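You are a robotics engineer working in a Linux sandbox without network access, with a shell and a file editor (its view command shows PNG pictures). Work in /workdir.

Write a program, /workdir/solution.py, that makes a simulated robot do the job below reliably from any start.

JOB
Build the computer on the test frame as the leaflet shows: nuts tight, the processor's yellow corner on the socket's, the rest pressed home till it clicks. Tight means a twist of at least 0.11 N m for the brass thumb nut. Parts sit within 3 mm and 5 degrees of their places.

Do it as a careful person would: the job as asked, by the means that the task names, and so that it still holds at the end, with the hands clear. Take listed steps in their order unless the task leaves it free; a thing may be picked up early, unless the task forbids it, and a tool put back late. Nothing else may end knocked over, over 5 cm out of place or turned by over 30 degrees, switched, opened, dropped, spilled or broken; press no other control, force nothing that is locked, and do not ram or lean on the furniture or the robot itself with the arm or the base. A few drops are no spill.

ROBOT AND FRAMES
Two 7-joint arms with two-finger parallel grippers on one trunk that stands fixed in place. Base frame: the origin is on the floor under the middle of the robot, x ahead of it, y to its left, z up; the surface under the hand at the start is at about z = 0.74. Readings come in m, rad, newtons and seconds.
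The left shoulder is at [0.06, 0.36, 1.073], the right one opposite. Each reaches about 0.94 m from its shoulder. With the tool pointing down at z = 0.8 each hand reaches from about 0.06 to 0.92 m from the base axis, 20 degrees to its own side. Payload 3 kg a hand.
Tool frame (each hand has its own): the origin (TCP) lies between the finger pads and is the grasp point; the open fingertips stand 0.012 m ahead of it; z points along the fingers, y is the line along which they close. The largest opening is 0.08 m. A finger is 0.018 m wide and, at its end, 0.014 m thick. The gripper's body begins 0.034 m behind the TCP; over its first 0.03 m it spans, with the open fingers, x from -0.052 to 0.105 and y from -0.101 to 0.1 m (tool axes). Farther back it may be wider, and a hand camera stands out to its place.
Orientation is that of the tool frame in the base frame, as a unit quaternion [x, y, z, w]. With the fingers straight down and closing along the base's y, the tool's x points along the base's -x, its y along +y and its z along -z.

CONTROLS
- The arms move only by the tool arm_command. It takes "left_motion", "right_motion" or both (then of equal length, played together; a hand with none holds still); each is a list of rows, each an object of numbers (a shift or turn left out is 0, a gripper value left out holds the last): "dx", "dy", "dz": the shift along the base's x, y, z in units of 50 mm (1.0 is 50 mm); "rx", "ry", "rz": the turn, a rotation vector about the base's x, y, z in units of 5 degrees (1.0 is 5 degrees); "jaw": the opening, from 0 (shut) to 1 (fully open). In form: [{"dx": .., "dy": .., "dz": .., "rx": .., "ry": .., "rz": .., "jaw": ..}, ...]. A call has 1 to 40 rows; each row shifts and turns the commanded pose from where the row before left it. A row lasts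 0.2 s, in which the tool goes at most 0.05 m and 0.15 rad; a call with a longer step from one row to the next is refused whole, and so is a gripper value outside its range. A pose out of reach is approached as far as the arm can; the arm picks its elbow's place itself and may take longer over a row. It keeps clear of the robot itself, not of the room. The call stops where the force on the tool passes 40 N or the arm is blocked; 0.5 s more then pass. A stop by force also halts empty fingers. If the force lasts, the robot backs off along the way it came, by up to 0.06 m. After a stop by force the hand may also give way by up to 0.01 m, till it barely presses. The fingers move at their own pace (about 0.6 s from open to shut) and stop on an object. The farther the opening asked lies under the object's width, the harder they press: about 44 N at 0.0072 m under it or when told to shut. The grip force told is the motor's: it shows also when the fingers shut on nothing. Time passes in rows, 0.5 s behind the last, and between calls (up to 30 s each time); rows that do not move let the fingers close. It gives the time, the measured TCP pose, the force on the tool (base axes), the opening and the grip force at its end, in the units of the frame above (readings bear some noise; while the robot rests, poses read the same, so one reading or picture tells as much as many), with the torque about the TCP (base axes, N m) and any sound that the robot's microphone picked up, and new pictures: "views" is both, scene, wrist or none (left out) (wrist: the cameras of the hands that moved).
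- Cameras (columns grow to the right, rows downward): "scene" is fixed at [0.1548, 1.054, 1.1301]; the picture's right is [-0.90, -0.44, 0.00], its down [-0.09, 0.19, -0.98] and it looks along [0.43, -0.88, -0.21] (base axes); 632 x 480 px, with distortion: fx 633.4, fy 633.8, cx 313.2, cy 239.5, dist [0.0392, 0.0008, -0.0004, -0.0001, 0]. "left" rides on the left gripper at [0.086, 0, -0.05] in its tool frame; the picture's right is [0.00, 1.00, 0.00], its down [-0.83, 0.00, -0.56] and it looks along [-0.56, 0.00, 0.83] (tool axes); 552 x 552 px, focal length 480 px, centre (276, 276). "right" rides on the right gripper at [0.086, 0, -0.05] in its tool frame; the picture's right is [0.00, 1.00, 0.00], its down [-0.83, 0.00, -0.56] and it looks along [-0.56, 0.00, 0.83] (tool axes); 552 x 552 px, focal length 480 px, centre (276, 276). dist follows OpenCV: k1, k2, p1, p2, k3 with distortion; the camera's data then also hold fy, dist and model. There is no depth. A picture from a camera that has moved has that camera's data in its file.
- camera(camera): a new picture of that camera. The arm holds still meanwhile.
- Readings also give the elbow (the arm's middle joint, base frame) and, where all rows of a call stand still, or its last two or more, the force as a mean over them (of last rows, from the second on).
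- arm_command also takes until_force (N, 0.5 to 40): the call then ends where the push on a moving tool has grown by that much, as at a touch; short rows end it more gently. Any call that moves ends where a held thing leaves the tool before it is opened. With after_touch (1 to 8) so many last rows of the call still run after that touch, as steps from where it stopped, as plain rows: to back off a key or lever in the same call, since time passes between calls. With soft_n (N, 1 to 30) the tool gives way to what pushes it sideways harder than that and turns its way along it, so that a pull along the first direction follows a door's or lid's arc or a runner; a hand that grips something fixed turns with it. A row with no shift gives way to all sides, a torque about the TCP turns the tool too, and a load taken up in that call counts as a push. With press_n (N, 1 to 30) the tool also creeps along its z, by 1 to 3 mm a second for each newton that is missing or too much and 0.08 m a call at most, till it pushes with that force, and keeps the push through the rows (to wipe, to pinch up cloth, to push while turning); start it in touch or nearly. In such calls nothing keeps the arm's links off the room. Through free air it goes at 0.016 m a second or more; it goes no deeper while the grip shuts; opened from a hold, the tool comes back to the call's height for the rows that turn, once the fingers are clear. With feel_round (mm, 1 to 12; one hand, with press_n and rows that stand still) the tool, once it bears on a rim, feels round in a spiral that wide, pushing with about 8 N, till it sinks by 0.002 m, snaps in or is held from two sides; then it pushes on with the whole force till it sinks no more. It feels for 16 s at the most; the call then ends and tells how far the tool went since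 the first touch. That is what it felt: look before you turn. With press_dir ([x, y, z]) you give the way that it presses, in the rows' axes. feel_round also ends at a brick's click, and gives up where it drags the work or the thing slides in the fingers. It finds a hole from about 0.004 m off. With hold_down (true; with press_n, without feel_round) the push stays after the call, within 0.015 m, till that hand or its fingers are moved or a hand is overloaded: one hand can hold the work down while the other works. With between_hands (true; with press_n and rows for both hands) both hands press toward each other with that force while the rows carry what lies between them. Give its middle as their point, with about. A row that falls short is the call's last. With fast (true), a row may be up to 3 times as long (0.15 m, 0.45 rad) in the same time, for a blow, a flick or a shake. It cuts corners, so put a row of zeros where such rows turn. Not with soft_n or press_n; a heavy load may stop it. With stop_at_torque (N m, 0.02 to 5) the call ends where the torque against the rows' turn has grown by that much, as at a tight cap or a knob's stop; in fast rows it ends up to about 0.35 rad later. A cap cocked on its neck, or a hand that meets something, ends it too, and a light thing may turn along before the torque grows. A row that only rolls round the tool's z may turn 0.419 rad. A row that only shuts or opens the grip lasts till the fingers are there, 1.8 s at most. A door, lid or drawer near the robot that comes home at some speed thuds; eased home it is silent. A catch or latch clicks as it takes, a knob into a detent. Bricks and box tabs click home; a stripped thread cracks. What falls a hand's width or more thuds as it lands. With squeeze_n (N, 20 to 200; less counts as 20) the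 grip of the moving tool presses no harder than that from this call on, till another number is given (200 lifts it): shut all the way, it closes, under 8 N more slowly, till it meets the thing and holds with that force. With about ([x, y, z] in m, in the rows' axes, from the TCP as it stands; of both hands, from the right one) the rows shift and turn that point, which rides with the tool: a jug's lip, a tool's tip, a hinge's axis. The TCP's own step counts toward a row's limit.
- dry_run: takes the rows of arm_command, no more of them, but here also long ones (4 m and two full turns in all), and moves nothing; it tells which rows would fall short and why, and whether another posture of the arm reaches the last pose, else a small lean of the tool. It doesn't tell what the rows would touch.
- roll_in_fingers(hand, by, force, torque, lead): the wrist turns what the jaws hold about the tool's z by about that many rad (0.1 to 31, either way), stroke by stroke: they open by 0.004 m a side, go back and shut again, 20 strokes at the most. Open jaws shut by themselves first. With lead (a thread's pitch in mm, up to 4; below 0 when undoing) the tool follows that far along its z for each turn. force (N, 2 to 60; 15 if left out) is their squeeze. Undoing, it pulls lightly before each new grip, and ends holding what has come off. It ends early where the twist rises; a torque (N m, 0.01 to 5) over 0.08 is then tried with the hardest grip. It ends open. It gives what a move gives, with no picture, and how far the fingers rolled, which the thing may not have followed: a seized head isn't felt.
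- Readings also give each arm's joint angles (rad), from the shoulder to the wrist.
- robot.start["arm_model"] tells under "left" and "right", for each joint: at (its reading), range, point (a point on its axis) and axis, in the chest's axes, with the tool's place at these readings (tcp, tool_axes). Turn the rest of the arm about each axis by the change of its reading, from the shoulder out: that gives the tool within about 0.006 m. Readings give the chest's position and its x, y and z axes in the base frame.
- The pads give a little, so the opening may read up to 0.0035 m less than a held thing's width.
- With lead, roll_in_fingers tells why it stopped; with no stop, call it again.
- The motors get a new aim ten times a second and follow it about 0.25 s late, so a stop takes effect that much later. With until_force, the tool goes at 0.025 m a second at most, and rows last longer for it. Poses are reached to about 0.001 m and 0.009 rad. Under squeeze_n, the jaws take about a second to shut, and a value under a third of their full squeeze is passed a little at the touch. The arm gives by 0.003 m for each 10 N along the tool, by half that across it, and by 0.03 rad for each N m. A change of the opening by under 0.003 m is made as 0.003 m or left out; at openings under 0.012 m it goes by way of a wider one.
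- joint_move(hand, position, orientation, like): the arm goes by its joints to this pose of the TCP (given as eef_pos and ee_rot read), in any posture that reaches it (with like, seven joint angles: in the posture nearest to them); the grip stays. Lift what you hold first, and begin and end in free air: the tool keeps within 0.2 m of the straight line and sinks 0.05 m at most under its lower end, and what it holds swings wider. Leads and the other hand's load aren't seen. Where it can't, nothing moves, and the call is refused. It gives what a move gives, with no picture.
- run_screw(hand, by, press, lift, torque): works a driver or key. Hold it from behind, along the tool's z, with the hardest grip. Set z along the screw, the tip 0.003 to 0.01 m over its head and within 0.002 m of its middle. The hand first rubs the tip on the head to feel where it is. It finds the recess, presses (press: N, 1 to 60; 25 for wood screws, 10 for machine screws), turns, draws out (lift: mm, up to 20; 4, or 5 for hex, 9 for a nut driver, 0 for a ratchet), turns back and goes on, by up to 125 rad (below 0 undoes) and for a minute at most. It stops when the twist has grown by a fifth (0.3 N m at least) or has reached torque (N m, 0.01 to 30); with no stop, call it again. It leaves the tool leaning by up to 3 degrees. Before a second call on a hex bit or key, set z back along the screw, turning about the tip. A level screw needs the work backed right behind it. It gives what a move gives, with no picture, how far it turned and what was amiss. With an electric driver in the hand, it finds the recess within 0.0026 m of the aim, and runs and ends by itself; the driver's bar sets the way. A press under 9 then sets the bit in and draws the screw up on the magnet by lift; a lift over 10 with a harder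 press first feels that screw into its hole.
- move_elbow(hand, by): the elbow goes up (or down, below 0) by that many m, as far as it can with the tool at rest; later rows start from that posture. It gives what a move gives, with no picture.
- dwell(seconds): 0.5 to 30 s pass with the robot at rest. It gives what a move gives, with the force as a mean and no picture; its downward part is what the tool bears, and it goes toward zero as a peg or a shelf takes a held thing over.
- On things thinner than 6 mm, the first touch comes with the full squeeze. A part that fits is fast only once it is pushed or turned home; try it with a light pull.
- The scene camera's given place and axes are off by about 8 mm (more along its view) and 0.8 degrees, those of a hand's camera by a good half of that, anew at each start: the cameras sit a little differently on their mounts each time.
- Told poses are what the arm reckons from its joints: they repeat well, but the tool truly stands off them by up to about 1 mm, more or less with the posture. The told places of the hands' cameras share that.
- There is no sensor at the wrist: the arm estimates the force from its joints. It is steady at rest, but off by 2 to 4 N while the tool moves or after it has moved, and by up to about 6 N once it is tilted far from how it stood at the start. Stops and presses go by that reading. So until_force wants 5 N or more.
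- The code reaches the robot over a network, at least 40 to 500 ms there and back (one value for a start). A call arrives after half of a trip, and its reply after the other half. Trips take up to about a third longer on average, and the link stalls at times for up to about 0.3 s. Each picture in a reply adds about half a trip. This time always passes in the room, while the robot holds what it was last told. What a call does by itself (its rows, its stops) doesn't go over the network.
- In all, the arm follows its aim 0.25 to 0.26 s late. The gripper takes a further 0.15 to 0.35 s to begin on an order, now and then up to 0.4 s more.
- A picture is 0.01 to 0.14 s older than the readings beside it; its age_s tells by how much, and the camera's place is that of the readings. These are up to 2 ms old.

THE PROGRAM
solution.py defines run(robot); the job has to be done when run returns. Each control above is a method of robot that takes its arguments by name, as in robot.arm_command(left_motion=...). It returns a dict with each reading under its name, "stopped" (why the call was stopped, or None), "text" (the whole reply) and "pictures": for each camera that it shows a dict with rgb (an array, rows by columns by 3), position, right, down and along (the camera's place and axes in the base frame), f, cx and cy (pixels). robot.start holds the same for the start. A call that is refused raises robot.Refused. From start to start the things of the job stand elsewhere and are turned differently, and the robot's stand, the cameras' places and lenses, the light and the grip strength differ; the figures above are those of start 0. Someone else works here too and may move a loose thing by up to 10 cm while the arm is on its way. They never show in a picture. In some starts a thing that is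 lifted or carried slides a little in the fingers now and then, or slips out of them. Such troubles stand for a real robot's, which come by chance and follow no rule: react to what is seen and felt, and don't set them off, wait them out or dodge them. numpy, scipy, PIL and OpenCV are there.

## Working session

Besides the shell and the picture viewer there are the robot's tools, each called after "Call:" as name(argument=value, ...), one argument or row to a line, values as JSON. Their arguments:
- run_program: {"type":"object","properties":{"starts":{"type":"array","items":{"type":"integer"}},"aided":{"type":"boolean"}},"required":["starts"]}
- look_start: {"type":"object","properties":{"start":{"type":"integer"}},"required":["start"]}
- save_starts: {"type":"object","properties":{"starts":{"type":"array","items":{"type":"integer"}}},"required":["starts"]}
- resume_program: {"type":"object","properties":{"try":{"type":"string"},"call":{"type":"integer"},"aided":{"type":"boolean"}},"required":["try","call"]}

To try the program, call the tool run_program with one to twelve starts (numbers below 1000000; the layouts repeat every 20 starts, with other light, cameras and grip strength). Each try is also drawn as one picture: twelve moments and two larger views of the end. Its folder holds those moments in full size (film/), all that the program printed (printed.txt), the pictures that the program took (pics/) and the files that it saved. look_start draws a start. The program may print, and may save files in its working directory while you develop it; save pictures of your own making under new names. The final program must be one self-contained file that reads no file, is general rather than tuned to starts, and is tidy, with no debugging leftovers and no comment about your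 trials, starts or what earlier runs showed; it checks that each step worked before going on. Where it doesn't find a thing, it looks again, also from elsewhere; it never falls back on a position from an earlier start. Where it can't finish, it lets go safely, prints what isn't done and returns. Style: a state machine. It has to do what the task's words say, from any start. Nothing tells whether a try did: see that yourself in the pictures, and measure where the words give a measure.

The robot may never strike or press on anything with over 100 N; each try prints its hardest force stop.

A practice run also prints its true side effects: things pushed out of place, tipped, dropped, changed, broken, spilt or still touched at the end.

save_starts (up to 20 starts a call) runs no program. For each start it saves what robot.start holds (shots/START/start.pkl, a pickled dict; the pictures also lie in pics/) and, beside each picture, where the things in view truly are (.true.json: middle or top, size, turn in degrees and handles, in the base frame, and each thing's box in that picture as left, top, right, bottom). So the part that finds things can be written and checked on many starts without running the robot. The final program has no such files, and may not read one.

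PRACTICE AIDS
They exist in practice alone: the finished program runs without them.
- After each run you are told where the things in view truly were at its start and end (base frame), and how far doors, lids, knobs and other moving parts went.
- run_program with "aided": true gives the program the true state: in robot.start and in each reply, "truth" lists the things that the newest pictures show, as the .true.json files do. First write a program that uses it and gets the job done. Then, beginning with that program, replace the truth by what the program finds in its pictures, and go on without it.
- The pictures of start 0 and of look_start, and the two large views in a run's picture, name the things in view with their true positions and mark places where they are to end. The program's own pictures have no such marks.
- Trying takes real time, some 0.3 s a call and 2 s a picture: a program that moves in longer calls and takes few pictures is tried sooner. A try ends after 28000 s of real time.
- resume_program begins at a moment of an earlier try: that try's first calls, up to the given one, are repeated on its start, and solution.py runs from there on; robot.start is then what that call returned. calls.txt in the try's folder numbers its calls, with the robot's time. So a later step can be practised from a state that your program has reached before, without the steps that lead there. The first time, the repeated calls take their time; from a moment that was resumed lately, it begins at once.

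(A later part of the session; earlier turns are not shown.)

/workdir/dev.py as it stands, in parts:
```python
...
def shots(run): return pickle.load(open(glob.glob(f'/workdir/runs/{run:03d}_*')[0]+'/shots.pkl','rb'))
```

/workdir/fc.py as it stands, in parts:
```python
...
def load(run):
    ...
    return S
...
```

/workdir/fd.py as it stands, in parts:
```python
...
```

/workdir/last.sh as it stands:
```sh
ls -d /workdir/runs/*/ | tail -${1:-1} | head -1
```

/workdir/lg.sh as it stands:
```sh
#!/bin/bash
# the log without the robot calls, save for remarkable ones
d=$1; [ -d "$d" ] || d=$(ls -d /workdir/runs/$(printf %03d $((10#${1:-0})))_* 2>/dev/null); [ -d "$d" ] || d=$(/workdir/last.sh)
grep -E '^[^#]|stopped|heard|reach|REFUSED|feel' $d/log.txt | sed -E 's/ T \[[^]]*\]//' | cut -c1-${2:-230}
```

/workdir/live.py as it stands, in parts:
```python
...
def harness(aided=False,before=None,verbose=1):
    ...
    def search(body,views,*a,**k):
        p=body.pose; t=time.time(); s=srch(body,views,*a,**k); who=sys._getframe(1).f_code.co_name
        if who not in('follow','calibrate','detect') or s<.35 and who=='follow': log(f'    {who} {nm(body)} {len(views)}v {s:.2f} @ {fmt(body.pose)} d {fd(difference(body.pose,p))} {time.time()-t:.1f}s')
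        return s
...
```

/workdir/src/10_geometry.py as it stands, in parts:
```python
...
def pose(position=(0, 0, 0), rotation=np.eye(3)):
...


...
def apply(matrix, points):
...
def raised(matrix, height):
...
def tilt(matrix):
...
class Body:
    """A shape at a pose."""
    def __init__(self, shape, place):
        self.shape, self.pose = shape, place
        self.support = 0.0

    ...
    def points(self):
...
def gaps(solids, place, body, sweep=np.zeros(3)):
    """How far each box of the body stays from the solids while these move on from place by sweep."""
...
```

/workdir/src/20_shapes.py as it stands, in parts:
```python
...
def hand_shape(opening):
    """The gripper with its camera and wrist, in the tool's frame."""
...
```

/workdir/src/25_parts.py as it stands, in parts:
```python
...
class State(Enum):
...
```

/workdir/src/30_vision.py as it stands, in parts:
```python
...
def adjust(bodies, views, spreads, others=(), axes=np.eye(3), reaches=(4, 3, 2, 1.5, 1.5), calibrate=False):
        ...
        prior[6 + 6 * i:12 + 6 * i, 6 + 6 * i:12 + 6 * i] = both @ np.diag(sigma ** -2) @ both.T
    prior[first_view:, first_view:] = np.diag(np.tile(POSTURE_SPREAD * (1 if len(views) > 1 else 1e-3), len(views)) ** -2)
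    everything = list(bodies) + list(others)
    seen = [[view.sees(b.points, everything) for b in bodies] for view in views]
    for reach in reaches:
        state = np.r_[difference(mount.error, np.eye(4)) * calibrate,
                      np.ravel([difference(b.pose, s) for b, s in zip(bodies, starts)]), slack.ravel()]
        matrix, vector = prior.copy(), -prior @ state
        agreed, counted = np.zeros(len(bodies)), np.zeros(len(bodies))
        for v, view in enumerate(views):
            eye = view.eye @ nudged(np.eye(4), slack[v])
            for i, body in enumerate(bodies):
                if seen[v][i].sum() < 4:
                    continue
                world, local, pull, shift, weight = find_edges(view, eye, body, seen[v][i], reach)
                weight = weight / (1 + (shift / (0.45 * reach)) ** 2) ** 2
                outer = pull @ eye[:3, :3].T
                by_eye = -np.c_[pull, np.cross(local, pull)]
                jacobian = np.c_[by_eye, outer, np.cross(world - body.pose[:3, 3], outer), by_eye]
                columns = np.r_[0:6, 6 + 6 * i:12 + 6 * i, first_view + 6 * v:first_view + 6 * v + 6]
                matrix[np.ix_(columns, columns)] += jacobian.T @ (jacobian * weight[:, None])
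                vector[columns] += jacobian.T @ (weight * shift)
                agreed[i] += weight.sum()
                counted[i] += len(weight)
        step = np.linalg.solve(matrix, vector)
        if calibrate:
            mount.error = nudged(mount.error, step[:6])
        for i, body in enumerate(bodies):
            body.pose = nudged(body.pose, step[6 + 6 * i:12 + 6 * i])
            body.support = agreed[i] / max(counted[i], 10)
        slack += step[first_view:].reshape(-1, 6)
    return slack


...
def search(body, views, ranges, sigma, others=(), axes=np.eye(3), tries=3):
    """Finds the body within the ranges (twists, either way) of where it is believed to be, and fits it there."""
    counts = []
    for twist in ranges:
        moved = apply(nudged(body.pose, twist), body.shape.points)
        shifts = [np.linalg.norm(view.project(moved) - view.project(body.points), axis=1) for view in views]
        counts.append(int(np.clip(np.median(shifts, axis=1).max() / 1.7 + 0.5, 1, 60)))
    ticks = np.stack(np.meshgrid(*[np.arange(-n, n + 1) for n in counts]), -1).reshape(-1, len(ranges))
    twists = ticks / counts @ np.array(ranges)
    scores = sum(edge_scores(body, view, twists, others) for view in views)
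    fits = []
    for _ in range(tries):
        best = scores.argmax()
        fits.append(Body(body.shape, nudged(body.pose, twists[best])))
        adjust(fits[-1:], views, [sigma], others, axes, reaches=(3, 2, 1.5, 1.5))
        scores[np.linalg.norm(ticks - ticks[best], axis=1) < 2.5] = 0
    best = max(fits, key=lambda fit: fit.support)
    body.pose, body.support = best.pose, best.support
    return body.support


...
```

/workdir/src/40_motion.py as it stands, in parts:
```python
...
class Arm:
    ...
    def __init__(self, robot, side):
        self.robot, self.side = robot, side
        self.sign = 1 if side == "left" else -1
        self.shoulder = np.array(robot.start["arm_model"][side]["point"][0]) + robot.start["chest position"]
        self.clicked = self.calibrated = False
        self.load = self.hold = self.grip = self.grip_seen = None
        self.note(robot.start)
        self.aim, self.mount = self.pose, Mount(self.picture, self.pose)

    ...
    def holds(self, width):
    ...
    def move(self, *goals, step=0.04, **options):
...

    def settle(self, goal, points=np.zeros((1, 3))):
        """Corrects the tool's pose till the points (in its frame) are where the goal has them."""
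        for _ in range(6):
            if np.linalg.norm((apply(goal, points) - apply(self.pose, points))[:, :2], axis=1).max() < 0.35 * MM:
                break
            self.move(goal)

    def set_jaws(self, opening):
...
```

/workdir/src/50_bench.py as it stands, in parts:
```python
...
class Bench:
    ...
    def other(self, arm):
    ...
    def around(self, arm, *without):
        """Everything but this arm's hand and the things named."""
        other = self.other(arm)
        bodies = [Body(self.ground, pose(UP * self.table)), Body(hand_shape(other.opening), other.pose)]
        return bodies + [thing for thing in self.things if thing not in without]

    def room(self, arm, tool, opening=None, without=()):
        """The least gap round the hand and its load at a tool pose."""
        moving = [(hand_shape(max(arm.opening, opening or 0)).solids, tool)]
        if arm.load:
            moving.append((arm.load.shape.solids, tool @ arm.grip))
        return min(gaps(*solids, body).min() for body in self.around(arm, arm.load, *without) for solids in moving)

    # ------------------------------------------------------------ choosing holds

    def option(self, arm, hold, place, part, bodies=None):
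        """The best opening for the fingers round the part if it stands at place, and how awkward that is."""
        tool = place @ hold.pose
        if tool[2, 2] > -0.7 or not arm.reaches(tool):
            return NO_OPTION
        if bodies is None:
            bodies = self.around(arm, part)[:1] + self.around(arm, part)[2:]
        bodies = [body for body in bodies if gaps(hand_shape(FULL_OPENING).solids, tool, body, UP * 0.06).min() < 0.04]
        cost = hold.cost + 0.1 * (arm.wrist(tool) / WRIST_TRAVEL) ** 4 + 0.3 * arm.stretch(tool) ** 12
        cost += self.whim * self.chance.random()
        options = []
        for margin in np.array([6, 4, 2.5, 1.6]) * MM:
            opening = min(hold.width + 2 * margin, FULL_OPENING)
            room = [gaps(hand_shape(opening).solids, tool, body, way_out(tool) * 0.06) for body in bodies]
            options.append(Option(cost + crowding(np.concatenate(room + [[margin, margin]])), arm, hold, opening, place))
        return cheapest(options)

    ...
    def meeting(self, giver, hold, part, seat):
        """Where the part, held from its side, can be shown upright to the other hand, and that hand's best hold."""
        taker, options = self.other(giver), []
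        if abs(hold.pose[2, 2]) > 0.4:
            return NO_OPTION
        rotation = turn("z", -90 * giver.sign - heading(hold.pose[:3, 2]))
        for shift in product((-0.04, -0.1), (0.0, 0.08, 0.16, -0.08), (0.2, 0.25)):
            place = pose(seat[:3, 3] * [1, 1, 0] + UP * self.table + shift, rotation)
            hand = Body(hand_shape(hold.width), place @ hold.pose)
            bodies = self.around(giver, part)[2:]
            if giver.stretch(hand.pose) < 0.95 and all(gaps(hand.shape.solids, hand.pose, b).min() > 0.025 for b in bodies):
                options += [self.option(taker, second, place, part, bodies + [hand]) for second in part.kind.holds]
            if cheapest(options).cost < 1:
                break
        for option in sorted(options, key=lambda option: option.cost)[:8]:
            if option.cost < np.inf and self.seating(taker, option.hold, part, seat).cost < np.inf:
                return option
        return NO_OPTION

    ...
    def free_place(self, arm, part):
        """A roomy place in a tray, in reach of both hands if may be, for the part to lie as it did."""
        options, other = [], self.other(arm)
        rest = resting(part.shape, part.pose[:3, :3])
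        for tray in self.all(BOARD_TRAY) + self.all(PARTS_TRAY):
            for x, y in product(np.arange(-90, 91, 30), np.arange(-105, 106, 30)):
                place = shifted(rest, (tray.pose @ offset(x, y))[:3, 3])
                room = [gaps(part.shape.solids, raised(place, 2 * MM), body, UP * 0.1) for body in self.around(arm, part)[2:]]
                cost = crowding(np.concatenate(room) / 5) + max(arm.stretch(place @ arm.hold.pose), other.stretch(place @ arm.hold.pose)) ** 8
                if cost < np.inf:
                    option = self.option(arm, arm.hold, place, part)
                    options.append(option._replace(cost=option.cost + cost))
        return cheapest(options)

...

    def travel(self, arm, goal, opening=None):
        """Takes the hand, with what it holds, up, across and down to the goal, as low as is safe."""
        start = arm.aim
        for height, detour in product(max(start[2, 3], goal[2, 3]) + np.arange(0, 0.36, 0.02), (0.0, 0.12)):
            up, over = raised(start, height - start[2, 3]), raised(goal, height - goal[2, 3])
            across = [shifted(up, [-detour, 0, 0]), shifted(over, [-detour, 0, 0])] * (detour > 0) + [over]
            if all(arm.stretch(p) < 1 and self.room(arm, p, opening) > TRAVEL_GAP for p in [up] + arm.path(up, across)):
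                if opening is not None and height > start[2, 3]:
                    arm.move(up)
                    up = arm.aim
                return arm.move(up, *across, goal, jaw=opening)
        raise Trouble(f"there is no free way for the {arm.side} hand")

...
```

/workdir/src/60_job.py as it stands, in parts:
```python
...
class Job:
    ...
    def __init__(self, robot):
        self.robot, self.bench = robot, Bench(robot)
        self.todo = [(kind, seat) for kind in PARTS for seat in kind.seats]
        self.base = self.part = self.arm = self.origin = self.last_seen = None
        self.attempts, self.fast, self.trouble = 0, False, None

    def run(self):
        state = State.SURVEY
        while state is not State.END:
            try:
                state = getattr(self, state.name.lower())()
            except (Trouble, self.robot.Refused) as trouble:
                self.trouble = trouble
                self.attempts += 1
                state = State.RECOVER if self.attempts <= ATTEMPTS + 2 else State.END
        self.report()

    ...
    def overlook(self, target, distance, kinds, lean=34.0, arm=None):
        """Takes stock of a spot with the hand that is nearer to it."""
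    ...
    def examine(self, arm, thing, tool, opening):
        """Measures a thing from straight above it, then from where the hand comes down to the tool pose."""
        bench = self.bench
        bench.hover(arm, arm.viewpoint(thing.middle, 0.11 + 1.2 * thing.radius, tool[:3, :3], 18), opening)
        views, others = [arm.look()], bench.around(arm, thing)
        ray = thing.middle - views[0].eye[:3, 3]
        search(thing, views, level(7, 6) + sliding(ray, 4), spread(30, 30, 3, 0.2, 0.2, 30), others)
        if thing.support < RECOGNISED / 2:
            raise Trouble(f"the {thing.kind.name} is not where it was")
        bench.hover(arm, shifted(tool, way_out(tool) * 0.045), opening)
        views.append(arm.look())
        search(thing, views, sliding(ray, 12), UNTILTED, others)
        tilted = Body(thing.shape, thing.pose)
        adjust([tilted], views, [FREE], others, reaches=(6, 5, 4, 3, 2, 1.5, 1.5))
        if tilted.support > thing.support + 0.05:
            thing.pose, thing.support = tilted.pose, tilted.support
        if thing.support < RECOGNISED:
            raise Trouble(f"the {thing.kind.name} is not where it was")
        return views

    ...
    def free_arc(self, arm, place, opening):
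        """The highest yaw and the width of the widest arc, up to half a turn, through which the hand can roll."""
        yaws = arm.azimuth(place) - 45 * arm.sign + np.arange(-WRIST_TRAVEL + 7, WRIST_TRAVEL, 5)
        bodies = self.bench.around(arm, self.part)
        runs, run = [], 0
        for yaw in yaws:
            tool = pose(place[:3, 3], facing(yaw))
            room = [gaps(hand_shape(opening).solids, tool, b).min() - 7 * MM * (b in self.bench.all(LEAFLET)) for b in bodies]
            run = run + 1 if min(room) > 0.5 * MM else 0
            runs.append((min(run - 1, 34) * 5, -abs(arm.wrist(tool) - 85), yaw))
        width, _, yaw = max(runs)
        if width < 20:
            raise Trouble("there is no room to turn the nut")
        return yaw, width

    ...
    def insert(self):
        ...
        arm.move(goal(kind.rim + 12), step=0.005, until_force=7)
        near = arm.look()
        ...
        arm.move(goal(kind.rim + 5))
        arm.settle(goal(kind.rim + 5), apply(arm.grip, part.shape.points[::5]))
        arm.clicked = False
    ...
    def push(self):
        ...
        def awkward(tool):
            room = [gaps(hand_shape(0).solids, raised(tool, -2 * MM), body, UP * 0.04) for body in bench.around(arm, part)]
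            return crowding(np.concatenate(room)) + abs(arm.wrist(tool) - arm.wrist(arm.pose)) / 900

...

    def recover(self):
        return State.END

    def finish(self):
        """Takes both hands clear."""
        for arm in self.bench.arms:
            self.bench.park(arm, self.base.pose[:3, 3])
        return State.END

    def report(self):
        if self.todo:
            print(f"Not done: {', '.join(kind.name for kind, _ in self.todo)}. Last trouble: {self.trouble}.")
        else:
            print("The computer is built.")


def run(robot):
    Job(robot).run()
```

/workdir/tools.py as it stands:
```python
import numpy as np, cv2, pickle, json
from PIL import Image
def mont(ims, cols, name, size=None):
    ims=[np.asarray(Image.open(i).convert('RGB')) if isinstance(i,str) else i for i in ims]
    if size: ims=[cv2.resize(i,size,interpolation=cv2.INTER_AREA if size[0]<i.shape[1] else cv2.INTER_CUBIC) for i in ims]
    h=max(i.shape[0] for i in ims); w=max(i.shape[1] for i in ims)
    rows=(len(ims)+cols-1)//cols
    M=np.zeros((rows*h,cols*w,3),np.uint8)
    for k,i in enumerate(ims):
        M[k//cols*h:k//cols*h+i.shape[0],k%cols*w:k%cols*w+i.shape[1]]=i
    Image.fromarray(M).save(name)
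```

```bash
cd /workdir; ./lg.sh | head -120
```

```text
== survey:mainboard try 0 real 0 call 0
    detect test frame [('429.00 -25.00 740.00 / -86.00 0.00 0.00', 0.0)] 0.0s
    detect mainboard tray [] 0.0s
    detect component tray [('446.00 -312.00 740.00 / -88.00 0.00 0.00', 0.0)] 0.0s
    detect leaflet [('693.53 16.94 872.55 / -86.00 0.00 63.20', 0.0)] 0.0s
    detect mainboard tray [('436.00 306.00 740.00 / -81.00 0.00 0.00', 0.0)] 0.0s
    follow mainboard 1v 0.00 @ 400.01 271.95 755.05 / -85.00 0.00 0.00 d -9.00 -9.00 0.00 / 0.00 0.00 -4.00 0.0s
    detect mainboard [('409.01 280.95 755.05 / -81.00 0.00 0.00', 0.0)] 0.0s
    follow thumb nut 1v 0.00 @ 514.00 382.00 744.05 / -85.00 0.00 0.00 d -9.00 -9.00 0.00 / 0.00 0.00 -4.00 0.0s
    follow thumb nut 1v 0.00 @ 523.00 328.00 744.05 / -85.00 0.00 0.00 d -9.00 -9.00 0.00 / 0.00 0.00 -4.00 0.0s
    follow thumb nut 1v 0.00 @ 532.00 273.00 744.05 / -85.00 0.00 0.00 d -9.00 -9.00 0.00 / 0.00 0.00 -4.00 0.0s
    follow thumb nut 1v 0.00 @ 540.00 219.00 744.05 / -85.00 0.00 0.00 d -9.00 -9.00 0.00 / 0.00 0.00 -4.00 0.0s
    detect thumb nut [('523.00 391.00 744.05 / -81.00 0.00 0.00', 0.0), ('532.00 337.00 744.05 / -81.00 0.00 0.00', 0.0), ('541.00 282.00 744.05 / -81.00 0.00 0.00', 0.0), ('549.00 228.00 744.05 / -81.00 0.00 0.00', 0.0)] 0.0s
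    follow processor 1v 0.00 @ 346.00 -333.00 752.90 / -92.00 0.00 0.00 d -9.00 -9.00 0.00 / 0.00 0.00 -4.00 0.0s
    detect processor [('355.00 -324.00 752.90 / -88.00 0.00 0.00', 0.0)] 0.0s
    follow chipset cooler 1v 0.00 @ 509.00 -233.00 744.10 / -92.00 0.00 0.00 d -9.00 -9.00 0.00 / 0.00 0.00 -4.00 0.0s
    detect chipset cooler [('518.00 -224.00 744.10 / -88.00 0.00 0.00', 0.0)] 0.0s
    follow heat sink 1v 0.00 @ 350.00 -408.00 744.30 / -92.00 0.00 0.00 d -9.00 -9.00 0.00 / 0.00 0.00 -4.00 0.0s
    detect heat sink [('359.00 -399.00 744.30 / -88.00 0.00 0.00', 0.0)] 0.0s
    follow fan 1v 0.00 @ 440.00 -406.00 744.25 / -92.00 0.00 0.00 d -9.00 -9.00 0.00 / 0.00 0.00 -4.00 0.0s
    detect fan [('449.00 -397.00 744.25 / -88.00 0.00 0.00', 0.0)] 0.0s
    follow power module 1v 0.00 @ 413.22 -319.54 750.00 / 97.00 90.00 0.00 d -9.00 -9.00 0.00 / 0.00 0.00 -4.00 0.0s
    follow power module 1v 0.00 @ 426.54 -299.78 750.00 / -173.00 90.00 0.00 d -9.00 -9.00 0.00 / 0.00 -0.00 -4.00 0.0s
    follow power module 1v 0.00 @ 406.78 -286.46 750.00 / -83.00 90.00 0.00 d -9.00 -9.00 0.00 / 0.00 0.00 -4.00 0.0s
    follow power module 1v 0.00 @ 393.46 -306.22 750.00 / 7.00 90.00 0.00 d -9.00 -9.00 0.00 / 0.00 -0.00 -4.00 0.0s
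    detect power module [('422.22 -310.54 750.00 / 101.00 90.00 0.00', 0.0)] 0.0s
    follow memory module 1v 0.00 @ 379.00 -227.00 741.65 / -92.00 0.00 0.00 d -9.00 -9.00 0.00 / 0.00 0.00 -4.00 0.0s
    follow memory module 1v 0.00 @ 380.00 -267.00 741.65 / -92.00 0.00 0.00 d -9.00 -9.00 0.00 / 0.00 0.00 -4.00 0.0s
    detect memory module [('388.00 -218.00 741.65 / -88.00 0.00 0.00', 0.0), ('389.00 -258.00 741.65 / -88.00 0.00 0.00', 0.0)] 0.0s
    follow graphics card 1v 0.00 @ 541.22 -363.54 743.65 / -92.00 0.00 0.00 d -9.00 -9.00 0.00 / 0.00 0.00 -4.00 0.0s
    detect graphics card [('550.22 -354.54 743.65 / -88.00 0.00 0.00', 0.0)] 0.0s
== choose:mainboard try 0 real 15 call 14
== find:mainboard try 0 real 15 call 14
== pick:mainboard try 0 real 18 call 16
    plan 0.34 left hold -73.30 0.00 29.00 / 90.00 0.00 0.00 open 36.0 yaw 9 INSERT
    calibrated True 7 0.66 409.29 281.56 753.73 / -80.51 0.15 -0.04 mount 4.71 1.76 -1.06 / 0.10 -0.30 -0.24
== find:mainboard try 0 real 39 call 32
== pick:mainboard try 0 real 45 call 35
    plan 0.34 left hold -73.30 0.00 29.00 / 90.00 0.00 0.00 open 36.0 yaw 9 INSERT
    examine mainboard 1v 0.72 @ 409.70 281.00 753.76 / -80.39 0.07 -0.03 d 0.76 -0.50 0.02 / -0.14 -0.23 0.16 0.6s
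    examine mainboard 2v 0.64 @ 409.54 281.10 754.12 / -80.44 0.07 -0.06 d -0.16 0.10 0.37 / -0.00 0.02 -0.05 0.1s
    settled 0.22 0.71 0.01 / 0.05 0.18 -0.09
    settled 0.01 0.06 -0.29 / 0.05 0.18 -0.09
    grip -0.02 -0.03 0.29 / 0.09 0.06 -0.07 seen -0.17 -0.03 0.52 / 0.09 0.38 -0.07 0.48
== insert:mainboard try 0 real 65 call 54
    watch_load mainboard 1v 0.43 @ 383.64 -78.09 834.25 / -86.05 0.09 -0.83 d 0.68 0.06 -0.30 / 0.02 0.58 0.10 0.0s
    sight_base test frame 1v 0.62 @ 429.41 -25.42 739.91 / -85.41 -0.01 -0.01 d 0.41 -0.42 -0.09 / -0.01 0.01 0.59 0.0s
    watch_load mainboard 1v 0.41 @ 429.06 -25.26 788.77 / -85.33 0.16 -0.60 d -0.23 -0.01 0.14 / -0.04 0.11 0.03 0.0s
    insert test frame 1v 0.69 @ 430.74 -25.36 739.91 / -85.36 -0.01 -0.01 d 1.33 0.05 0.00 / 0.00 -0.00 0.05 0.0s
    settled 0.25 -0.04 -0.11 / -0.17 -0.17 -0.07
    on seat mainboard 0.28 -0.27 -0.55 / -0.05 -0.04 -0.28 0.64
== inspect:mainboard try 0 real 88 call 69
    examine mainboard 1v 0.57 @ 428.72 -25.62 764.75 / -85.31 0.00 -0.17 d -0.39 0.17 -0.29 / 0.05 -0.11 0.17 0.6s
    examine mainboard 2v 0.52 @ 428.71 -25.74 764.94 / -85.38 0.14 -0.24 d -0.01 -0.12 0.19 / 0.13 0.08 -0.07 0.1s
    on seat mainboard 0.20 -0.67 -0.65 / 0.06 0.14 -0.23 0.52
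== choose:mainboard try 0 real 94 call 74
== find:thumb nut try 0 real 94 call 74
== pick:thumb nut try 0 real 98 call 78
    plan 0.89 left hold 0.00 0.00 20.50 / 45.00 0.00 0.00 open 28.0 yaw -36 INSERT
    examine thumb nut 1v 0.73 @ 548.52 228.58 746.36 / -80.99 -0.00 0.01 d -0.67 -0.35 2.31 / 0.00 -0.00 0.01 0.0s
    examine thumb nut 2v 0.38 @ 548.53 228.55 746.17 / -80.99 0.00 0.02 d 0.01 -0.03 -0.19 / 0.00 -0.00 0.00 0.0s
    settled -0.28 0.15 -0.03 / 0.11 -0.05 -0.10
    settled -0.58 -0.35 0.17 / 0.11 -0.05 -0.10
!! TROUBLE pick the fingers did not get the thumb nut
== recover:thumb nut try 1 real 111 call 92
END real 111
```

```bash
cd /workdir; tail -24 runs/023*/log.txt | sed -E 's/ T \[[^]]*\]//' | cut -c1-170; python3 -c "
from fd import *
S=shots(23); mont([s['rgb'] for s in S[-4:]],4,'tmp/m.png',(400,400))
for s in S[-4:]: print([t['centre'] for t in s['truth'] if 'nut' in t['name']])"
```

```text
#78 shot 20 left find:thumb nut
== pick:thumb nut try 0 real 98 call 78
    plan 0.89 left hold 0.00 0.00 20.50 / 45.00 0.00 0.00 open 28.0 yaw -36 INSERT
#79 t=135 l arm_ motion=17 | 590.7 197.6 823.7 ypr -35.9 -0.0 -0.1 F [-0.2, -0.8, 0.2] w 28.4/0
#80 shot 21 left pick:thumb nut
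    examine thumb nut 1v 0.73 @ 548.52 228.58 746.36 / -80.99 -0.00 0.01 d -0.67 -0.35 2.31 / 0.00 -0.00 0.01 0.0s
#81 t=138 l arm_ motion=7 | 549.6 228.4 809.8 ypr -35.9 -0.0 -0.1 F [0.3, -0.2, 0.3] w 28.4/0
#82 shot 22 left pick:thumb nut
    examine thumb nut 2v 0.38 @ 548.53 228.55 746.17 / -80.99 0.00 0.02 d 0.01 -0.03 -0.19 / 0.00 -0.00 0.00 0.0s
#83 t=140 l arm_ motion=2 | 548.8 228.4 801.7 ypr -35.9 -0.0 -0.1 F [-0.4, -0.6, 0.6] w 28.4/0
    settled -0.28 0.15 -0.03 / 0.11 -0.05 -0.10
#84 t=142 l arm_ motion=9 _force=7 | 549.0 228.7 766.5 ypr -35.9 -0.0 -0.1 F [0.2, -1.3, 0.7] w 28.4/0
#85 t=143 l arm_ motion=2 | 549.1 228.8 766.6 ypr -35.9 -0.0 -0.1 F [0.3, -1.1, 0.7] w 28.4/0
#86 t=144 l arm_ motion=2 | 549.0 228.8 766.6 ypr -35.9 -0.0 -0.1 F [0.1, -1.2, 0.7] w 28.4/0
#87 t=145 l arm_ motion=2 | 548.6 227.7 766.4 ypr -35.9 -0.0 -0.1 F [0.3, -0.9, 0.5] w 28.4/0
#88 t=146 l arm_ motion=2 | 547.6 228.2 766.5 ypr -35.9 -0.0 -0.1 F [0.5, -1.0, -0.1] w 28.4/0
#89 t=147 l arm_ motion=2 | 549.1 228.9 766.4 ypr -35.9 -0.0 -0.1 F [-0.1, -0.7, -0.5] w 28.4/0
#90 t=148 l arm_ motion=2 | 549.1 228.9 766.5 ypr -35.9 -0.0 -0.1 F [-0.2, -0.6, -0.4] w 28.4/0
    settled -0.58 -0.35 0.17 / 0.11 -0.05 -0.10
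#91 t=149 l arm_ motion=1 | 548.3 229.1 766.5 ypr -35.9 -0.0 -0.1 F [-0.3, -0.6, -0.3] w 0.0/18
#92 shot 23 left pick:thumb nut
!! TROUBLE pick the fingers did not get the thumb nut
== recover:thumb nut try 1 real 111 call 92
END real 111
[[0.523, 0.391, 0.752], [0.532, 0.337, 0.752], [0.541, 0.282, 0.752], [0.549, 0.228, 0.752]]
[[0.523, 0.391, 0.752], [0.532, 0.337, 0.752], [0.541, 0.282, 0.752], [0.549, 0.228, 0.752]]
[[0.523, 0.391, 0.752], [0.532, 0.337, 0.752], [0.541, 0.282, 0.752], [0.507, 0.262, 0.752]]
[[0.523, 0.391, 0.752], [0.532, 0.337, 0.752], [0.541, 0.282, 0.752], [0.507, 0.262, 0.752]]
```

View /workdir/tmp/m.png

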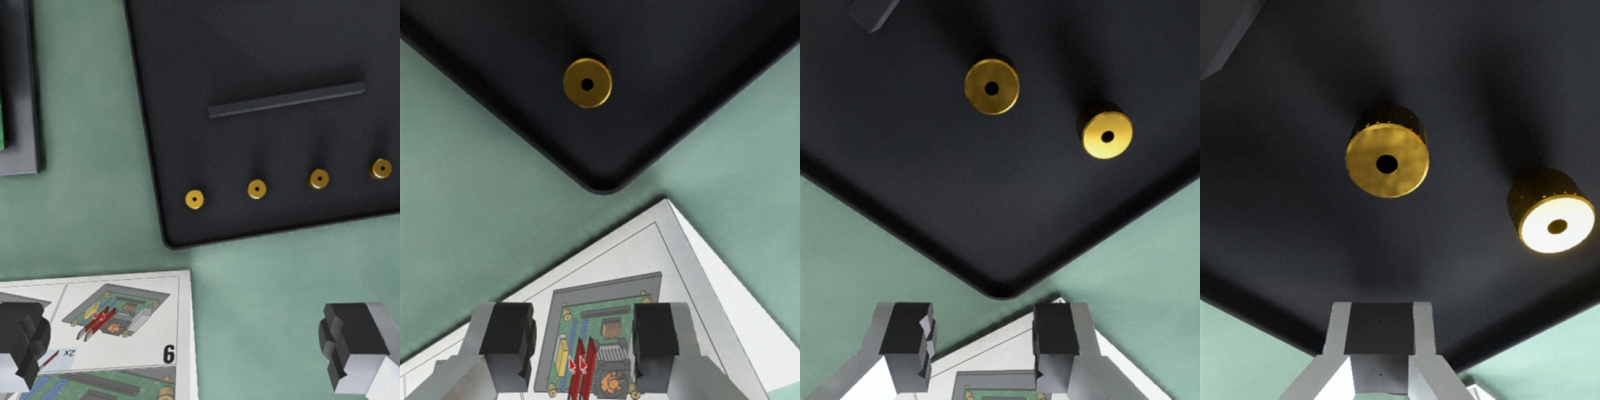

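```bash
cd /workdir; python3 - <<'E'
def sub(p,*pairs):
    s=open(p).read()
    for a,b in zip(pairs[::2],pairs[1::2]):
        assert s.count(a)==1,(p,a,s.count(a)); s=s.replace(a,b)
    open(p,'w').write(s)
open('ed.py','w').write('''def sub(p,*pairs):
    import glob
    p=glob.glob('/workdir/src/'+p+'*.py')[0] if p.isdigit() else p
    s=open(p).read()
    for a,b in zip(pairs[::2],pairs[1::2]):
        assert s.count(a)==1,(p,a,s.count(a)); s=s.replace(a,b)
    open(p,'w').write(s)
def between(p,a,b,new):
    import glob
    p=glob.glob('/workdir/src/'+p+'*.py')[0] if p.isdigit() else p
    s=open(p).read(); i=s.index(a); j=s.index(b,i+1) if b else len(s); open(p,'w').write(s[:i]+new+s[j:])
''')
from ed import *
sub('10',"self.support = 0.0","self.support = self.weakest = 0.0")
sub('30',"agreed, counted = np.zeros(len(bodies)), np.zeros(len(bodies))","agreed, counted = np.zeros((2, len(bodies), len(views)))",
"""                agreed[i] += weight.sum()
                counted[i] += len(weight)
""","""                agreed[i, v], counted[i, v] = weight.sum(), len(weight)
""",
"body.support = agreed[i] / max(counted[i], 10)","body.support = agreed[i].sum() / max(counted[i].sum(), 10)\n            body.weakest = (agreed[i] / np.maximum(counted[i], 10)).min()",
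"body.pose, body.support = best.pose, best.support\n    return","body.pose, body.support, body.weakest = best.pose, best.support, best.weakest\n    return")
sub('40',"def settle(self, goal, points=np.zeros((1, 3))):","def settle(self, goal, points=np.zeros((1, 3)), within=0.7 * MM):","for _ in range(6):","for _ in range(8):","< 0.35 * MM","< within",
"self.load = self.hold = self.grip = self.grip_seen = None","self.load = self.hold = self.grip = self.grip_seen = self.grip_support = None")
sub('50','''        bodies = [Body(self.ground, pose(UP * self.table)), Body(hand_shape(other.opening), other.pose)]
        return bodies + [thing for thing in self.things if thing not in without]
''','''        return [Body(hand_shape(other.opening), other.pose)] + [thing for thing in self.things if thing not in without]

    def fixed(self, *without):
        """The table and what is on it, but for the things named."""
        return [Body(self.ground, pose(UP * self.table))] + [thing for thing in self.things if thing not in without]
''','''        return min(gaps(*solids, body).min() for body in self.around(arm, arm.load, *without) for solids in moving)
''','''        bodies = self.around(arm)[:1] + self.fixed(arm.load)
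        return min(gaps(*solids, body).min() for body in bodies for solids in moving)
''',"opening=None, without=()):","opening=None):",
"def option(self, arm, hold, place, part, bodies=None):","def option(self, arm, hold, place, part, giver=()):",
'''        if bodies is None:
            bodies = self.around(arm, part)[:1] + self.around(arm, part)[2:]
        bodies = [body for body in bodies if gaps(hand_shape(FULL_OPENING).solids, tool, body, UP * 0.06).min() < 0.04]
''','''        widest = hand_shape(FULL_OPENING).solids
        bodies = [body for body in [*self.fixed(part), *giver] if gaps(widest, tool, body, UP * 0.06).min() < 0.04]
''',"            bodies = self.around(giver, part)[2:]\n","            bodies = self.fixed(part)\n","place, part, bodies + [hand])","place, part, [hand])",
"self.around(arm, part)[2:]]","self.fixed(part)]")
sub('60','''            thing.pose, thing.support = tilted.pose, tilted.support
        if thing.support < RECOGNISED:''','''            thing.pose, thing.support, thing.weakest = tilted.pose, tilted.support, tilted.weakest
        if thing.weakest < RECOGNISED:''',
"apply(arm.grip, part.shape.points[::5]))","apply(arm.grip, part.shape.points[::5]), 0.35 * MM)",
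"bodies = self.bench.around(arm, self.part)","bodies = self.bench.fixed(self.part)",
"UP * 0.04) for body in bench.around(arm, part)]","UP * 0.04) for body in bench.fixed(part)]",
'''                self.trouble = trouble
''','''                self.trouble, self.failed = trouble, state
''',"self.attempts, self.fast, self.trouble = 0, False, None","self.attempts, self.fast = 0, False\n        self.trouble = self.failed = None")
between('60',"    def recover(self):","    def finish",'''    def recover(self):
        """Gets the hands free, sees where things stand and decides where to take the step up again."""
        bench = self.bench
        bench.whim = 0.2 * self.attempts
        for arm in bench.arms:
            if arm.load and not arm.holds(arm.hold.width):
                self.last_seen = arm.load.middle
                bench.things.remove(arm.load)
                arm.load = None
            if bench.room(arm, arm.pose) < TRAVEL_GAP and tilt(arm.pose) > 130:
                if not arm.load:
                    arm.set_jaws(arm.opening + 8 * MM)
                arm.move(raised(arm.aim, 0.04), step=0.01)
        holder = next((arm for arm in bench.arms if arm.load), None)
        if self.attempts > ATTEMPTS:
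            return State.SET_ASIDE if holder and self.failed is not State.SET_ASIDE else State.FINISH
        if self.base is None:
            return State.SURVEY
        if self.failed in (State.INSERT, State.INSPECT):
            self.overlook(self.base.pose[:3, 3], 0.38, [self.todo[0][0]])
        if holder:
            if self.attempts % 3 == 0:
                return State.SET_ASIDE
            return State.HAND_OVER if abs(holder.hold.pose[2, 2]) < 0.4 else State.INSERT
        if self.failed is State.SCREW or self.failed is State.PUSH and self.attempts % 2:
            return State.INSPECT
        if self.fast:
            return State.INSPECT if self.attempts < 3 else State.CHOOSE
        return State.FIND

''')
E
cat >> dev.py <<'E'
import warnings; warnings.filterwarnings('ignore',message='Gimbal')
E
sed -i "s/{len(views)}v {s:.2f} @/{len(views)}v {s:.2f}{f\"\/{body.weakest:.2f}\" if len(views)>1 else \"\"} @/" live.py; python3 -c "import live"
```

```text
(no output)
```

Call:
run_program(
  starts=[10],
  aided=true,
)

```text
start 10: the program ran to its end; ended at 1074 s after 369 calls; force stops 0; side effects: none; picture: runs/024_start10/film.png
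truly, at the start (base frame, m): test frame middle [0.429, -0.025, 0.758], turned -86.0 degrees; mainboard middle [0.409, 0.281, 0.77], turned -81.0 degrees; processor middle [0.355, -0.324, 0.755], turned -88.0 degrees; brass thumb nut middle [0.523, 0.391, 0.752], turned -81.0 degrees; brass thumb nut middle [0.532, 0.337, 0.752], turned -81.0 degrees; brass thumb nut middle [0.541, 0.282, 0.752], turned -81.0 degrees; brass thumb nut middle [0.549, 0.228, 0.752], turned -81.0 degrees; processor heat sink middle [0.359, -0.399, 0.762], turned -88.0 degrees; processor fan middle [0.449, -0.397, 0.751], turned -88.0 degrees; copper chipset cooler middle [0.518, -0.224, 0.752], turned -88.0 degrees; yellow power module middle [0.419, -0.294, 0.75], turned 101.0 degrees; red memory module middle [0.388, -0.218, 0.761], turned -88.0 degrees; red memory module middle [0.389, -0.258, 0.761], turned -88.0 degrees; purple graphics card middle [0.55, -0.354, 0.78], turned -88.0 degrees; black mainboard tray middle [0.436, 0.306, 0.746], turned -81.0 degrees; computer leaflet middle [0.723, 0.019, 0.873], turned -86.0 degrees
truly, at the end (base frame, m): test frame middle [0.434, -0.037, 0.758], turned -88.0 degrees; mainboard middle [0.433, -0.037, 0.781], turned -88.0 degrees; processor middle [0.355, -0.324, 0.755], turned -88.0 degrees; brass thumb nut middle [0.523, 0.391, 0.752], turned -81.0 degrees; brass thumb nut middle [0.514, -0.111, 0.778], turned -110.0 degrees; brass thumb nut middle [0.509, 0.042, 0.774], turned -122.0 degrees; brass thumb nut middle [0.355, 0.037, 0.774], turned -122.0 degrees; processor heat sink middle [0.359, -0.399, 0.762], turned -88.0 degrees; processor fan middle [0.449, -0.397, 0.751], turned -88.0 degrees; copper chipset cooler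 middle [0.518, -0.224, 0.752], turned -88.0 degrees; yellow power module middle [0.419, -0.294, 0.75], turned 101.0 degrees; red memory module middle [0.388, -0.218, 0.761], turned -88.0 degrees; red memory module middle [0.389, -0.258, 0.761], turned -88.0 degrees; purple graphics card middle [0.55, -0.354, 0.78], turned -88.0 degrees; black mainboard tray middle [0.436, 0.306, 0.746], turned -81.0 degrees; beige component tray middle [0.446, -0.312, 0.749], turned -88.0 degrees
Not done: thumb nut, thumb nut, processor, chipset cooler, heat sink, fan, power module, memory module, memory module, graphics card. Last trouble: the thumb nut is not where it was.
```

```bash
cd /workdir; ./lg.sh | grep -v "settled\|follow\|detect" | sed -n '18,400p' | cut -c1-150 | head -110
```

```text
    on seat mainboard 0.12 -0.29 0.27 / -0.12 -0.28 -0.58 0.64
== inspect:mainboard try 0 real 90 call 59
    examine mainboard 1v 0.56 @ 428.66 -24.78 765.57 / -85.43 -0.15 -0.29 d -0.29 0.86 -0.32 / 0.21 -0.14 0.21 0.7s
    examine mainboard 2v 0.53/0.51 @ 428.68 -24.70 765.52 / -85.45 0.07 -0.22 d 0.02 0.08 -0.05 / 0.23 -0.06 -0.02 0.1s
    on seat mainboard -0.83 -0.48 -0.11 / 0.07 0.15 -0.35 0.53
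== choose:mainboard try 0 real 96 call 64
== find:thumb nut try 0 real 96 call 64
== pick:thumb nut try 0 real 100 call 68
    plan 0.89 left hold 0.00 0.00 20.50 / 45.00 0.00 0.00 open 28.0 yaw -36 INSERT
    examine thumb nut 1v 0.76 @ 548.39 228.71 747.29 / -80.99 -0.00 0.01 d -1.00 -0.05 3.24 / 0.00 0.00 0.01 0.1s
    examine thumb nut 2v 0.50/0.42 @ 549.29 227.99 743.91 / -80.97 0.01 -0.00 d 0.89 -0.72 -3.38 / 0.01 0.02 0.02 0.0s
    grip 0.43 -0.30 -0.00 / -0.07 -0.35 0.00 seen -2.12 -0.30 1.61 / -0.07 0.17 0.00 0.84
== insert:thumb nut try 0 real 111 call 77
    watch_load thumb nut 1v 0.82 @ 386.62 11.36 913.85 / -85.35 0.46 -0.44 d 0.67 -0.70 -0.72 / -0.01 -0.00 0.00 0.0s
    sight_base computer 1v 0.53 @ 428.59 -24.75 765.44 / -85.53 0.11 -0.14 d -0.09 -0.04 -0.07 / 0.04 -0.07 -0.08 0.2s
    watch_load thumb nut 1v 0.87 @ 348.26 45.23 786.27 / -85.35 0.27 -0.25 d -0.06 0.07 0.12 / -0.17 -0.20 0.00 0.0s
    insert base 1v 0.56 @ 428.68 -24.62 765.72 / -85.56 0.10 -0.01 d 0.08 0.13 0.28 / -0.01 -0.13 -0.03 0.0s
    on seat thumb nut 0.63 0.53 3.45 / -0.32 0.07 0.07 0.5
== inspect:thumb nut try 0 real 128 call 89
    examine thumb nut 1v 0.56 @ 346.79 45.09 765.38 / -79.75 0.19 -0.02 d 0.36 -0.43 -3.91 / -0.00 0.00 6.10 0.1s
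    examine thumb nut 2v 0.35/0.32 @ 345.69 46.29 770.43 / -78.90 0.20 -0.04 d -1.10 1.20 5.05 / 0.01 0.02 0.85 0.0s
    inspect computer 2v 0.54/0.49 @ 428.36 -24.50 765.73 / -85.49 0.21 -0.14 d -0.25 0.17 0.16 / 0.08 0.06 0.06 0.1s
    on seat thumb nut -0.54 -1.32 5.27 / 6.59 0.35 -4.00 0.5
== screw:thumb nut try 0 real 133 call 94
    arc (np.float64(-7.698662137143046), 170)
#122 t=353 l roll by=2.97 force=15 torque=0.14 lead=0.7 | 346.4 47.0 788.2 ypr -133.9 -0.0 0.1 F [1.4, -0.4, 0.1] w 25.2/0 fingers rolled: 2.496 strok
#130 t=413 l roll by=2.97 force=15 torque=0.14 lead=0.7 | 345.4 47.9 787.0 ypr -53.4 -0.1 0.2 F [-0.5, -1.2, 0.0] w 24.4/0 fingers rolled: 0.768 strok
#134 t=437 l roll by=0.6 force=15 torque=0.14 lead=0.7 | 344.0 47.7 787.2 ypr -9.8 0.1 -0.0 F [1.4, -0.8, -0.5] w 24.4/0 fingers rolled: 0.035 strokes
== inspect:thumb nut try 0 real 450 call 136
    examine thumb nut 1v 0.56 @ 345.93 47.12 766.12 / -79.58 0.21 -0.14 d 0.39 0.92 -0.08 / -0.00 -0.00 5.91 0.1s
    examine thumb nut 2v 0.44/0.35 @ 346.16 47.05 765.44 / -78.47 0.21 -0.15 d 0.23 -0.07 -0.67 / -0.00 0.02 1.11 0.0s
    inspect computer 2v 0.52/0.49 @ 428.31 -24.11 765.68 / -85.62 0.10 -0.19 d -0.05 0.39 -0.05 / -0.11 0.05 -0.13 0.2s
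    on seat thumb nut -0.24 -0.12 -0.18 / 7.15 0.33 -1.63 0.49
== choose:thumb nut try 0 real 458 call 141
== find:thumb nut try 0 real 458 call 141
== pick:thumb nut try 0 real 462 call 144
    plan 0.57 left hold 0.00 0.00 20.50 / -45.00 0.00 0.00 open 28.0 yaw -126 INSERT
    examine thumb nut 1v 0.55 @ 540.46 283.06 744.39 / -80.98 0.00 0.01 d 0.13 0.31 0.34 / 0.01 -0.00 0.03 0.1s
    examine thumb nut 2v 0.50/0.45 @ 540.51 283.04 744.05 / -81.00 -0.00 0.01 d 0.05 -0.02 -0.35 / -0.00 -0.00 -0.03 0.0s
    grip 0.43 -0.20 -0.15 / -0.04 0.06 -0.00 seen -0.04 -0.20 0.32 / -0.04 -1.34 -0.00 0.54
== insert:thumb nut try 0 real 475 call 153
    watch_load thumb nut 1v 0.40 @ 468.17 22.44 913.43 / -85.61 0.46 -0.06 d 2.13 2.51 -1.56 / 1.48 -1.26 -0.01 0.0s
    sight_base computer 1v 0.62 @ 428.05 -24.30 765.46 / -85.60 0.12 -0.01 d -0.26 -0.19 -0.22 / 0.03 -0.18 0.02 0.2s
    watch_load thumb nut 1v 0.74 @ 494.63 54.00 783.98 / -85.71 -0.45 -0.34 d -3.62 -3.95 -3.28 / 0.59 -0.61 -0.00 0.0s
    insert base 1v 0.54 @ 428.49 -23.24 765.95 / -85.53 0.12 0.17 d 0.44 1.06 0.49 / 0.02 -0.18 0.06 0.0s
    on seat thumb nut -0.47 0.37 8.75 / -0.19 0.02 -0.11 0.5
#169 t=496 l arm_ motion=3 ress_n=8 ss_dir=[0, 0, -1] _round=2 | 500.1 59.1 793.9 ypr -130.7 -2.8 -0.3 F [1.5, -2.5, -0.4] w 14.8/26 the left tool wen
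    on seat thumb nut 0.85 -0.94 2.95 / -0.19 0.02 -0.11 0.5
== inspect:thumb nut try 0 real 505 call 171
    examine thumb nut 1v 0.54 @ 499.87 59.36 772.52 / -79.93 0.16 -0.06 d 1.91 2.02 3.84 / 0.00 -0.00 5.78 0.1s
    examine thumb nut 2v 0.48/0.42 @ 499.58 59.13 770.29 / -79.80 0.15 -0.06 d -0.29 -0.23 -2.24 / -0.01 -0.00 0.13 0.0s
    inspect computer 2v 0.56/0.52 @ 428.01 -24.03 765.58 / -85.56 0.18 0.06 d -0.07 0.48 0.09 / 0.05 -0.01 -0.04 0.2s
    on seat thumb nut -0.38 0.79 4.38 / 5.76 -0.03 -0.13 0.48
== screw:thumb nut try 0 real 511 call 176
    arc (np.float64(5.523288950226799), 170)
#206 t=720 l roll by=2.97 force=15 torque=0.14 lead=0.7 | 499.4 59.7 785.6 ypr -50.6 -0.4 -0.1 F [1.3, -1.1, -0.6] w 24.4/0 fingers rolled: 1.78 strok
#210 t=746 l roll by=0.6 force=15 torque=0.14 lead=0.7 | 498.8 59.5 786.2 ypr -8.5 0.0 0.0 F [0.9, -3.0, 0.5] w 24.4/0 fingers rolled: 0.175 strokes: 
== inspect:thumb nut try 0 real 821 call 212
    examine thumb nut 1v 0.68 @ 500.50 58.79 761.42 / -85.49 0.19 0.06 d 1.68 0.09 -4.48 / 0.00 0.00 0.07 0.1s
    examine thumb nut 2v 0.48/0.42 @ 499.89 59.14 764.63 / -83.61 0.20 0.03 d -0.61 0.35 3.21 / 0.01 0.02 1.89 0.0s
    inspect computer 2v 0.48/0.47 @ 427.83 -23.93 765.99 / -85.33 0.16 -0.04 d -0.18 0.10 0.41 / -0.03 0.10 0.23 0.2s
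    on seat thumb nut 0.07 1.57 -1.52 / 1.73 0.03 0.07 0.48
== choose:thumb nut try 0 real 827 call 217
== find:thumb nut try 0 real 827 call 217
== pick:thumb nut try 0 real 832 call 220
    plan 0.63 left hold 0.00 0.00 20.50 / 0.00 0.00 0.00 open 28.0 yaw -77 INSERT
    examine thumb nut 1v 0.55 @ 531.56 337.96 747.26 / -76.97 0.00 0.01 d -0.20 0.95 3.21 / 0.00 -0.00 0.01 0.1s
    examine thumb nut 2v 0.45/0.44 @ 531.73 337.31 744.53 / -76.87 0.02 0.01 d 0.17 -0.64 -2.73 / 0.02 0.00 0.09 0.0s
    grip -0.16 -0.24 -0.50 / -0.02 0.29 -0.00 seen -3.21 -0.24 2.02 / -0.02 -0.93 -0.00 0.67
== insert:thumb nut try 0 real 850 call 231
    watch_load thumb nut 1v 0.74 @ 407.21 -57.59 832.59 / -85.53 -1.49 -0.34 d -0.00 -0.87 -0.50 / -0.41 -0.00 0.00 0.0s
    sight_base computer 1v 0.63 @ 427.86 -23.35 765.56 / -85.29 0.26 -0.03 d 0.03 0.58 -0.43 / 0.10 -0.01 0.05 0.4s
    watch_load thumb nut 1v 0.77 @ 511.00 -97.09 785.27 / -85.54 -0.40 -0.03 d -0.04 0.29 0.02 / 0.62 0.09 -0.00 0.0s
    insert base 1v 0.49 @ 427.36 -23.91 765.57 / -85.49 0.15 -0.26 d -0.50 -0.57 0.01 / -0.13 0.22 -0.21 0.1s
    on seat thumb nut -0.05 0.41 5.25 / -0.25 -0.07 -0.12 0.52
== inspect:thumb nut try 0 real 872 call 240
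    examine thumb nut 1v 0.54 @ 511.14 -93.10 773.09 / -91.75 0.21 -0.15 d 0.03 0.92 2.62 / 0.00 -0.00 -6.20 0.1s
    examine thumb nut 2v 0.42/0.14 @ 510.88 -96.16 762.42 / -91.30 0.20 -0.15 d -0.26 -3.06 -10.67 / -0.01 0.00 0.45 0.0s
!! TROUBLE inspect the thumb nut is not where it was
== recover:thumb nut try 1 real 879 call 245
== find:thumb nut try 1 real 887 call 249
== pick:thumb nut try 1 real 890 call 251
    plan 0.86 right hold 0.00 0.00 20.50 / 180.00 0.00 0.00 open 28.0 yaw 89 INSERT
    calibrated True 7 0.56 428.03 -23.47 765.26 / -85.38 0.07 -0.07 mount -0.31 2.60 -1.65 / 0.10 0.59 -0.25
== find:thumb nut try 1 real 918 call 267
== pick:thumb nut try 1 real 925 call 270
    plan 0.98 left hold 0.00 0.00 20.50 / 0.00 0.00 0.00 open 28.0 yaw -91 INSERT
    examine thumb nut 1v 0.67 @ 510.60 -96.20 762.95 / -91.14 0.20 -0.15 d -0.23 -2.09 0.52 / -0.00 -0.00 0.07 0.1s
    examine thumb nut 2v 0.37/0.11 @ 510.55 -96.11 763.53 / -91.00 0.20 -0.16 d -0.06 0.08 0.58 / 0.00 0.00 0.14 0.0s
!! TROUBLE pick the thumb nut is not where it was
== recover:thumb nut try 2 real 936 call 275
== find:thumb nut try 2 real 936 call 275
== pick:thumb nut try 2 real 944 call 278
    plan 1.14 left hold 0.00 0.00 20.50 / 0.00 0.00 0.00 open 28.0 yaw -91 INSERT
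    examine thumb nut 1v 0.74 @ 511.02 -96.20 762.76 / -88.17 0.20 -0.16 d 0.12 -2.38 -0.77 / 0.00 -0.00 2.83 0.1s
    examine thumb nut 2v 0.38/0.37 @ 511.34 -94.09 769.94 / -88.44 0.21 -0.16 d 0.32 2.11 7.18 / 0.00 0.00 -0.26 0.0s
    grip -0.05 -0.30 -0.66 / -0.05 -0.20 -0.01 seen -3.18 -0.30 1.84 / -0.05 -2.20 -0.01 0.73
== insert:thumb nut try 2 real 962 call 288
    watch_load thumb nut 1v 0.72 @ 407.03 -56.60 832.27 / -85.21 -2.51 -0.01 d 0.03 -0.87 -0.34 / -1.20 -0.09 -0.00 0.0s
    sight_base computer 1v 0.68 @ 427.96 -23.40 765.49 / -85.17 0.32 0.01 d 0.67 0.13 0.23 / 0.07 -0.09 0.14 0.4s
    watch_load thumb nut 1v 0.83 @ 511.74 -97.66 784.75 / -85.05 -1.93 0.06 d -0.01 -0.33 -0.18 / -0.38 -0.02 -0.00 0.0s
    insert base 1v 0.48 @ 427.82 -23.78 765.46 / -85.53 0.22 -0.32 d -0.14 -0.38 -0.02 / -0.12 0.32 -0.35 0.1s
    on seat thumb nut 0.15 0.68 11.56 / 0.13 0.17 0.14 0.49
#296 t=917 l arm_ motion=3 ress_n=8 ss_dir=[0, 0, -1] _round=4 | 512.0 -92.2 790.7 ypr -85.1 0.6 0.1 F [0.9, -2.4, -0.1] w 15.1/26 the left tool went 
    on seat thumb nut -1.75 0.84 5.75 / 0.13 0.01 0.13 0.49
== inspect:thumb nut try 2 real 986 call 298
    examine thumb nut 1v 0.70 @ 511.39 -95.31 763.40 / -87.86 0.36 0.15 d -0.36 -3.16 -7.46 / 0.00 0.00 -2.81 0.1s
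    examine thumb nut 2v 0.41/0.11 @ 511.31 -95.39 763.18 / -87.66 0.36 0.15 d -0.08 -0.09 -0.22 / 0.00 0.00 0.19 0.0s
!! TROUBLE inspect the thumb nut is not where it was
== recover:thumb nut try 3 real 993 call 303
```

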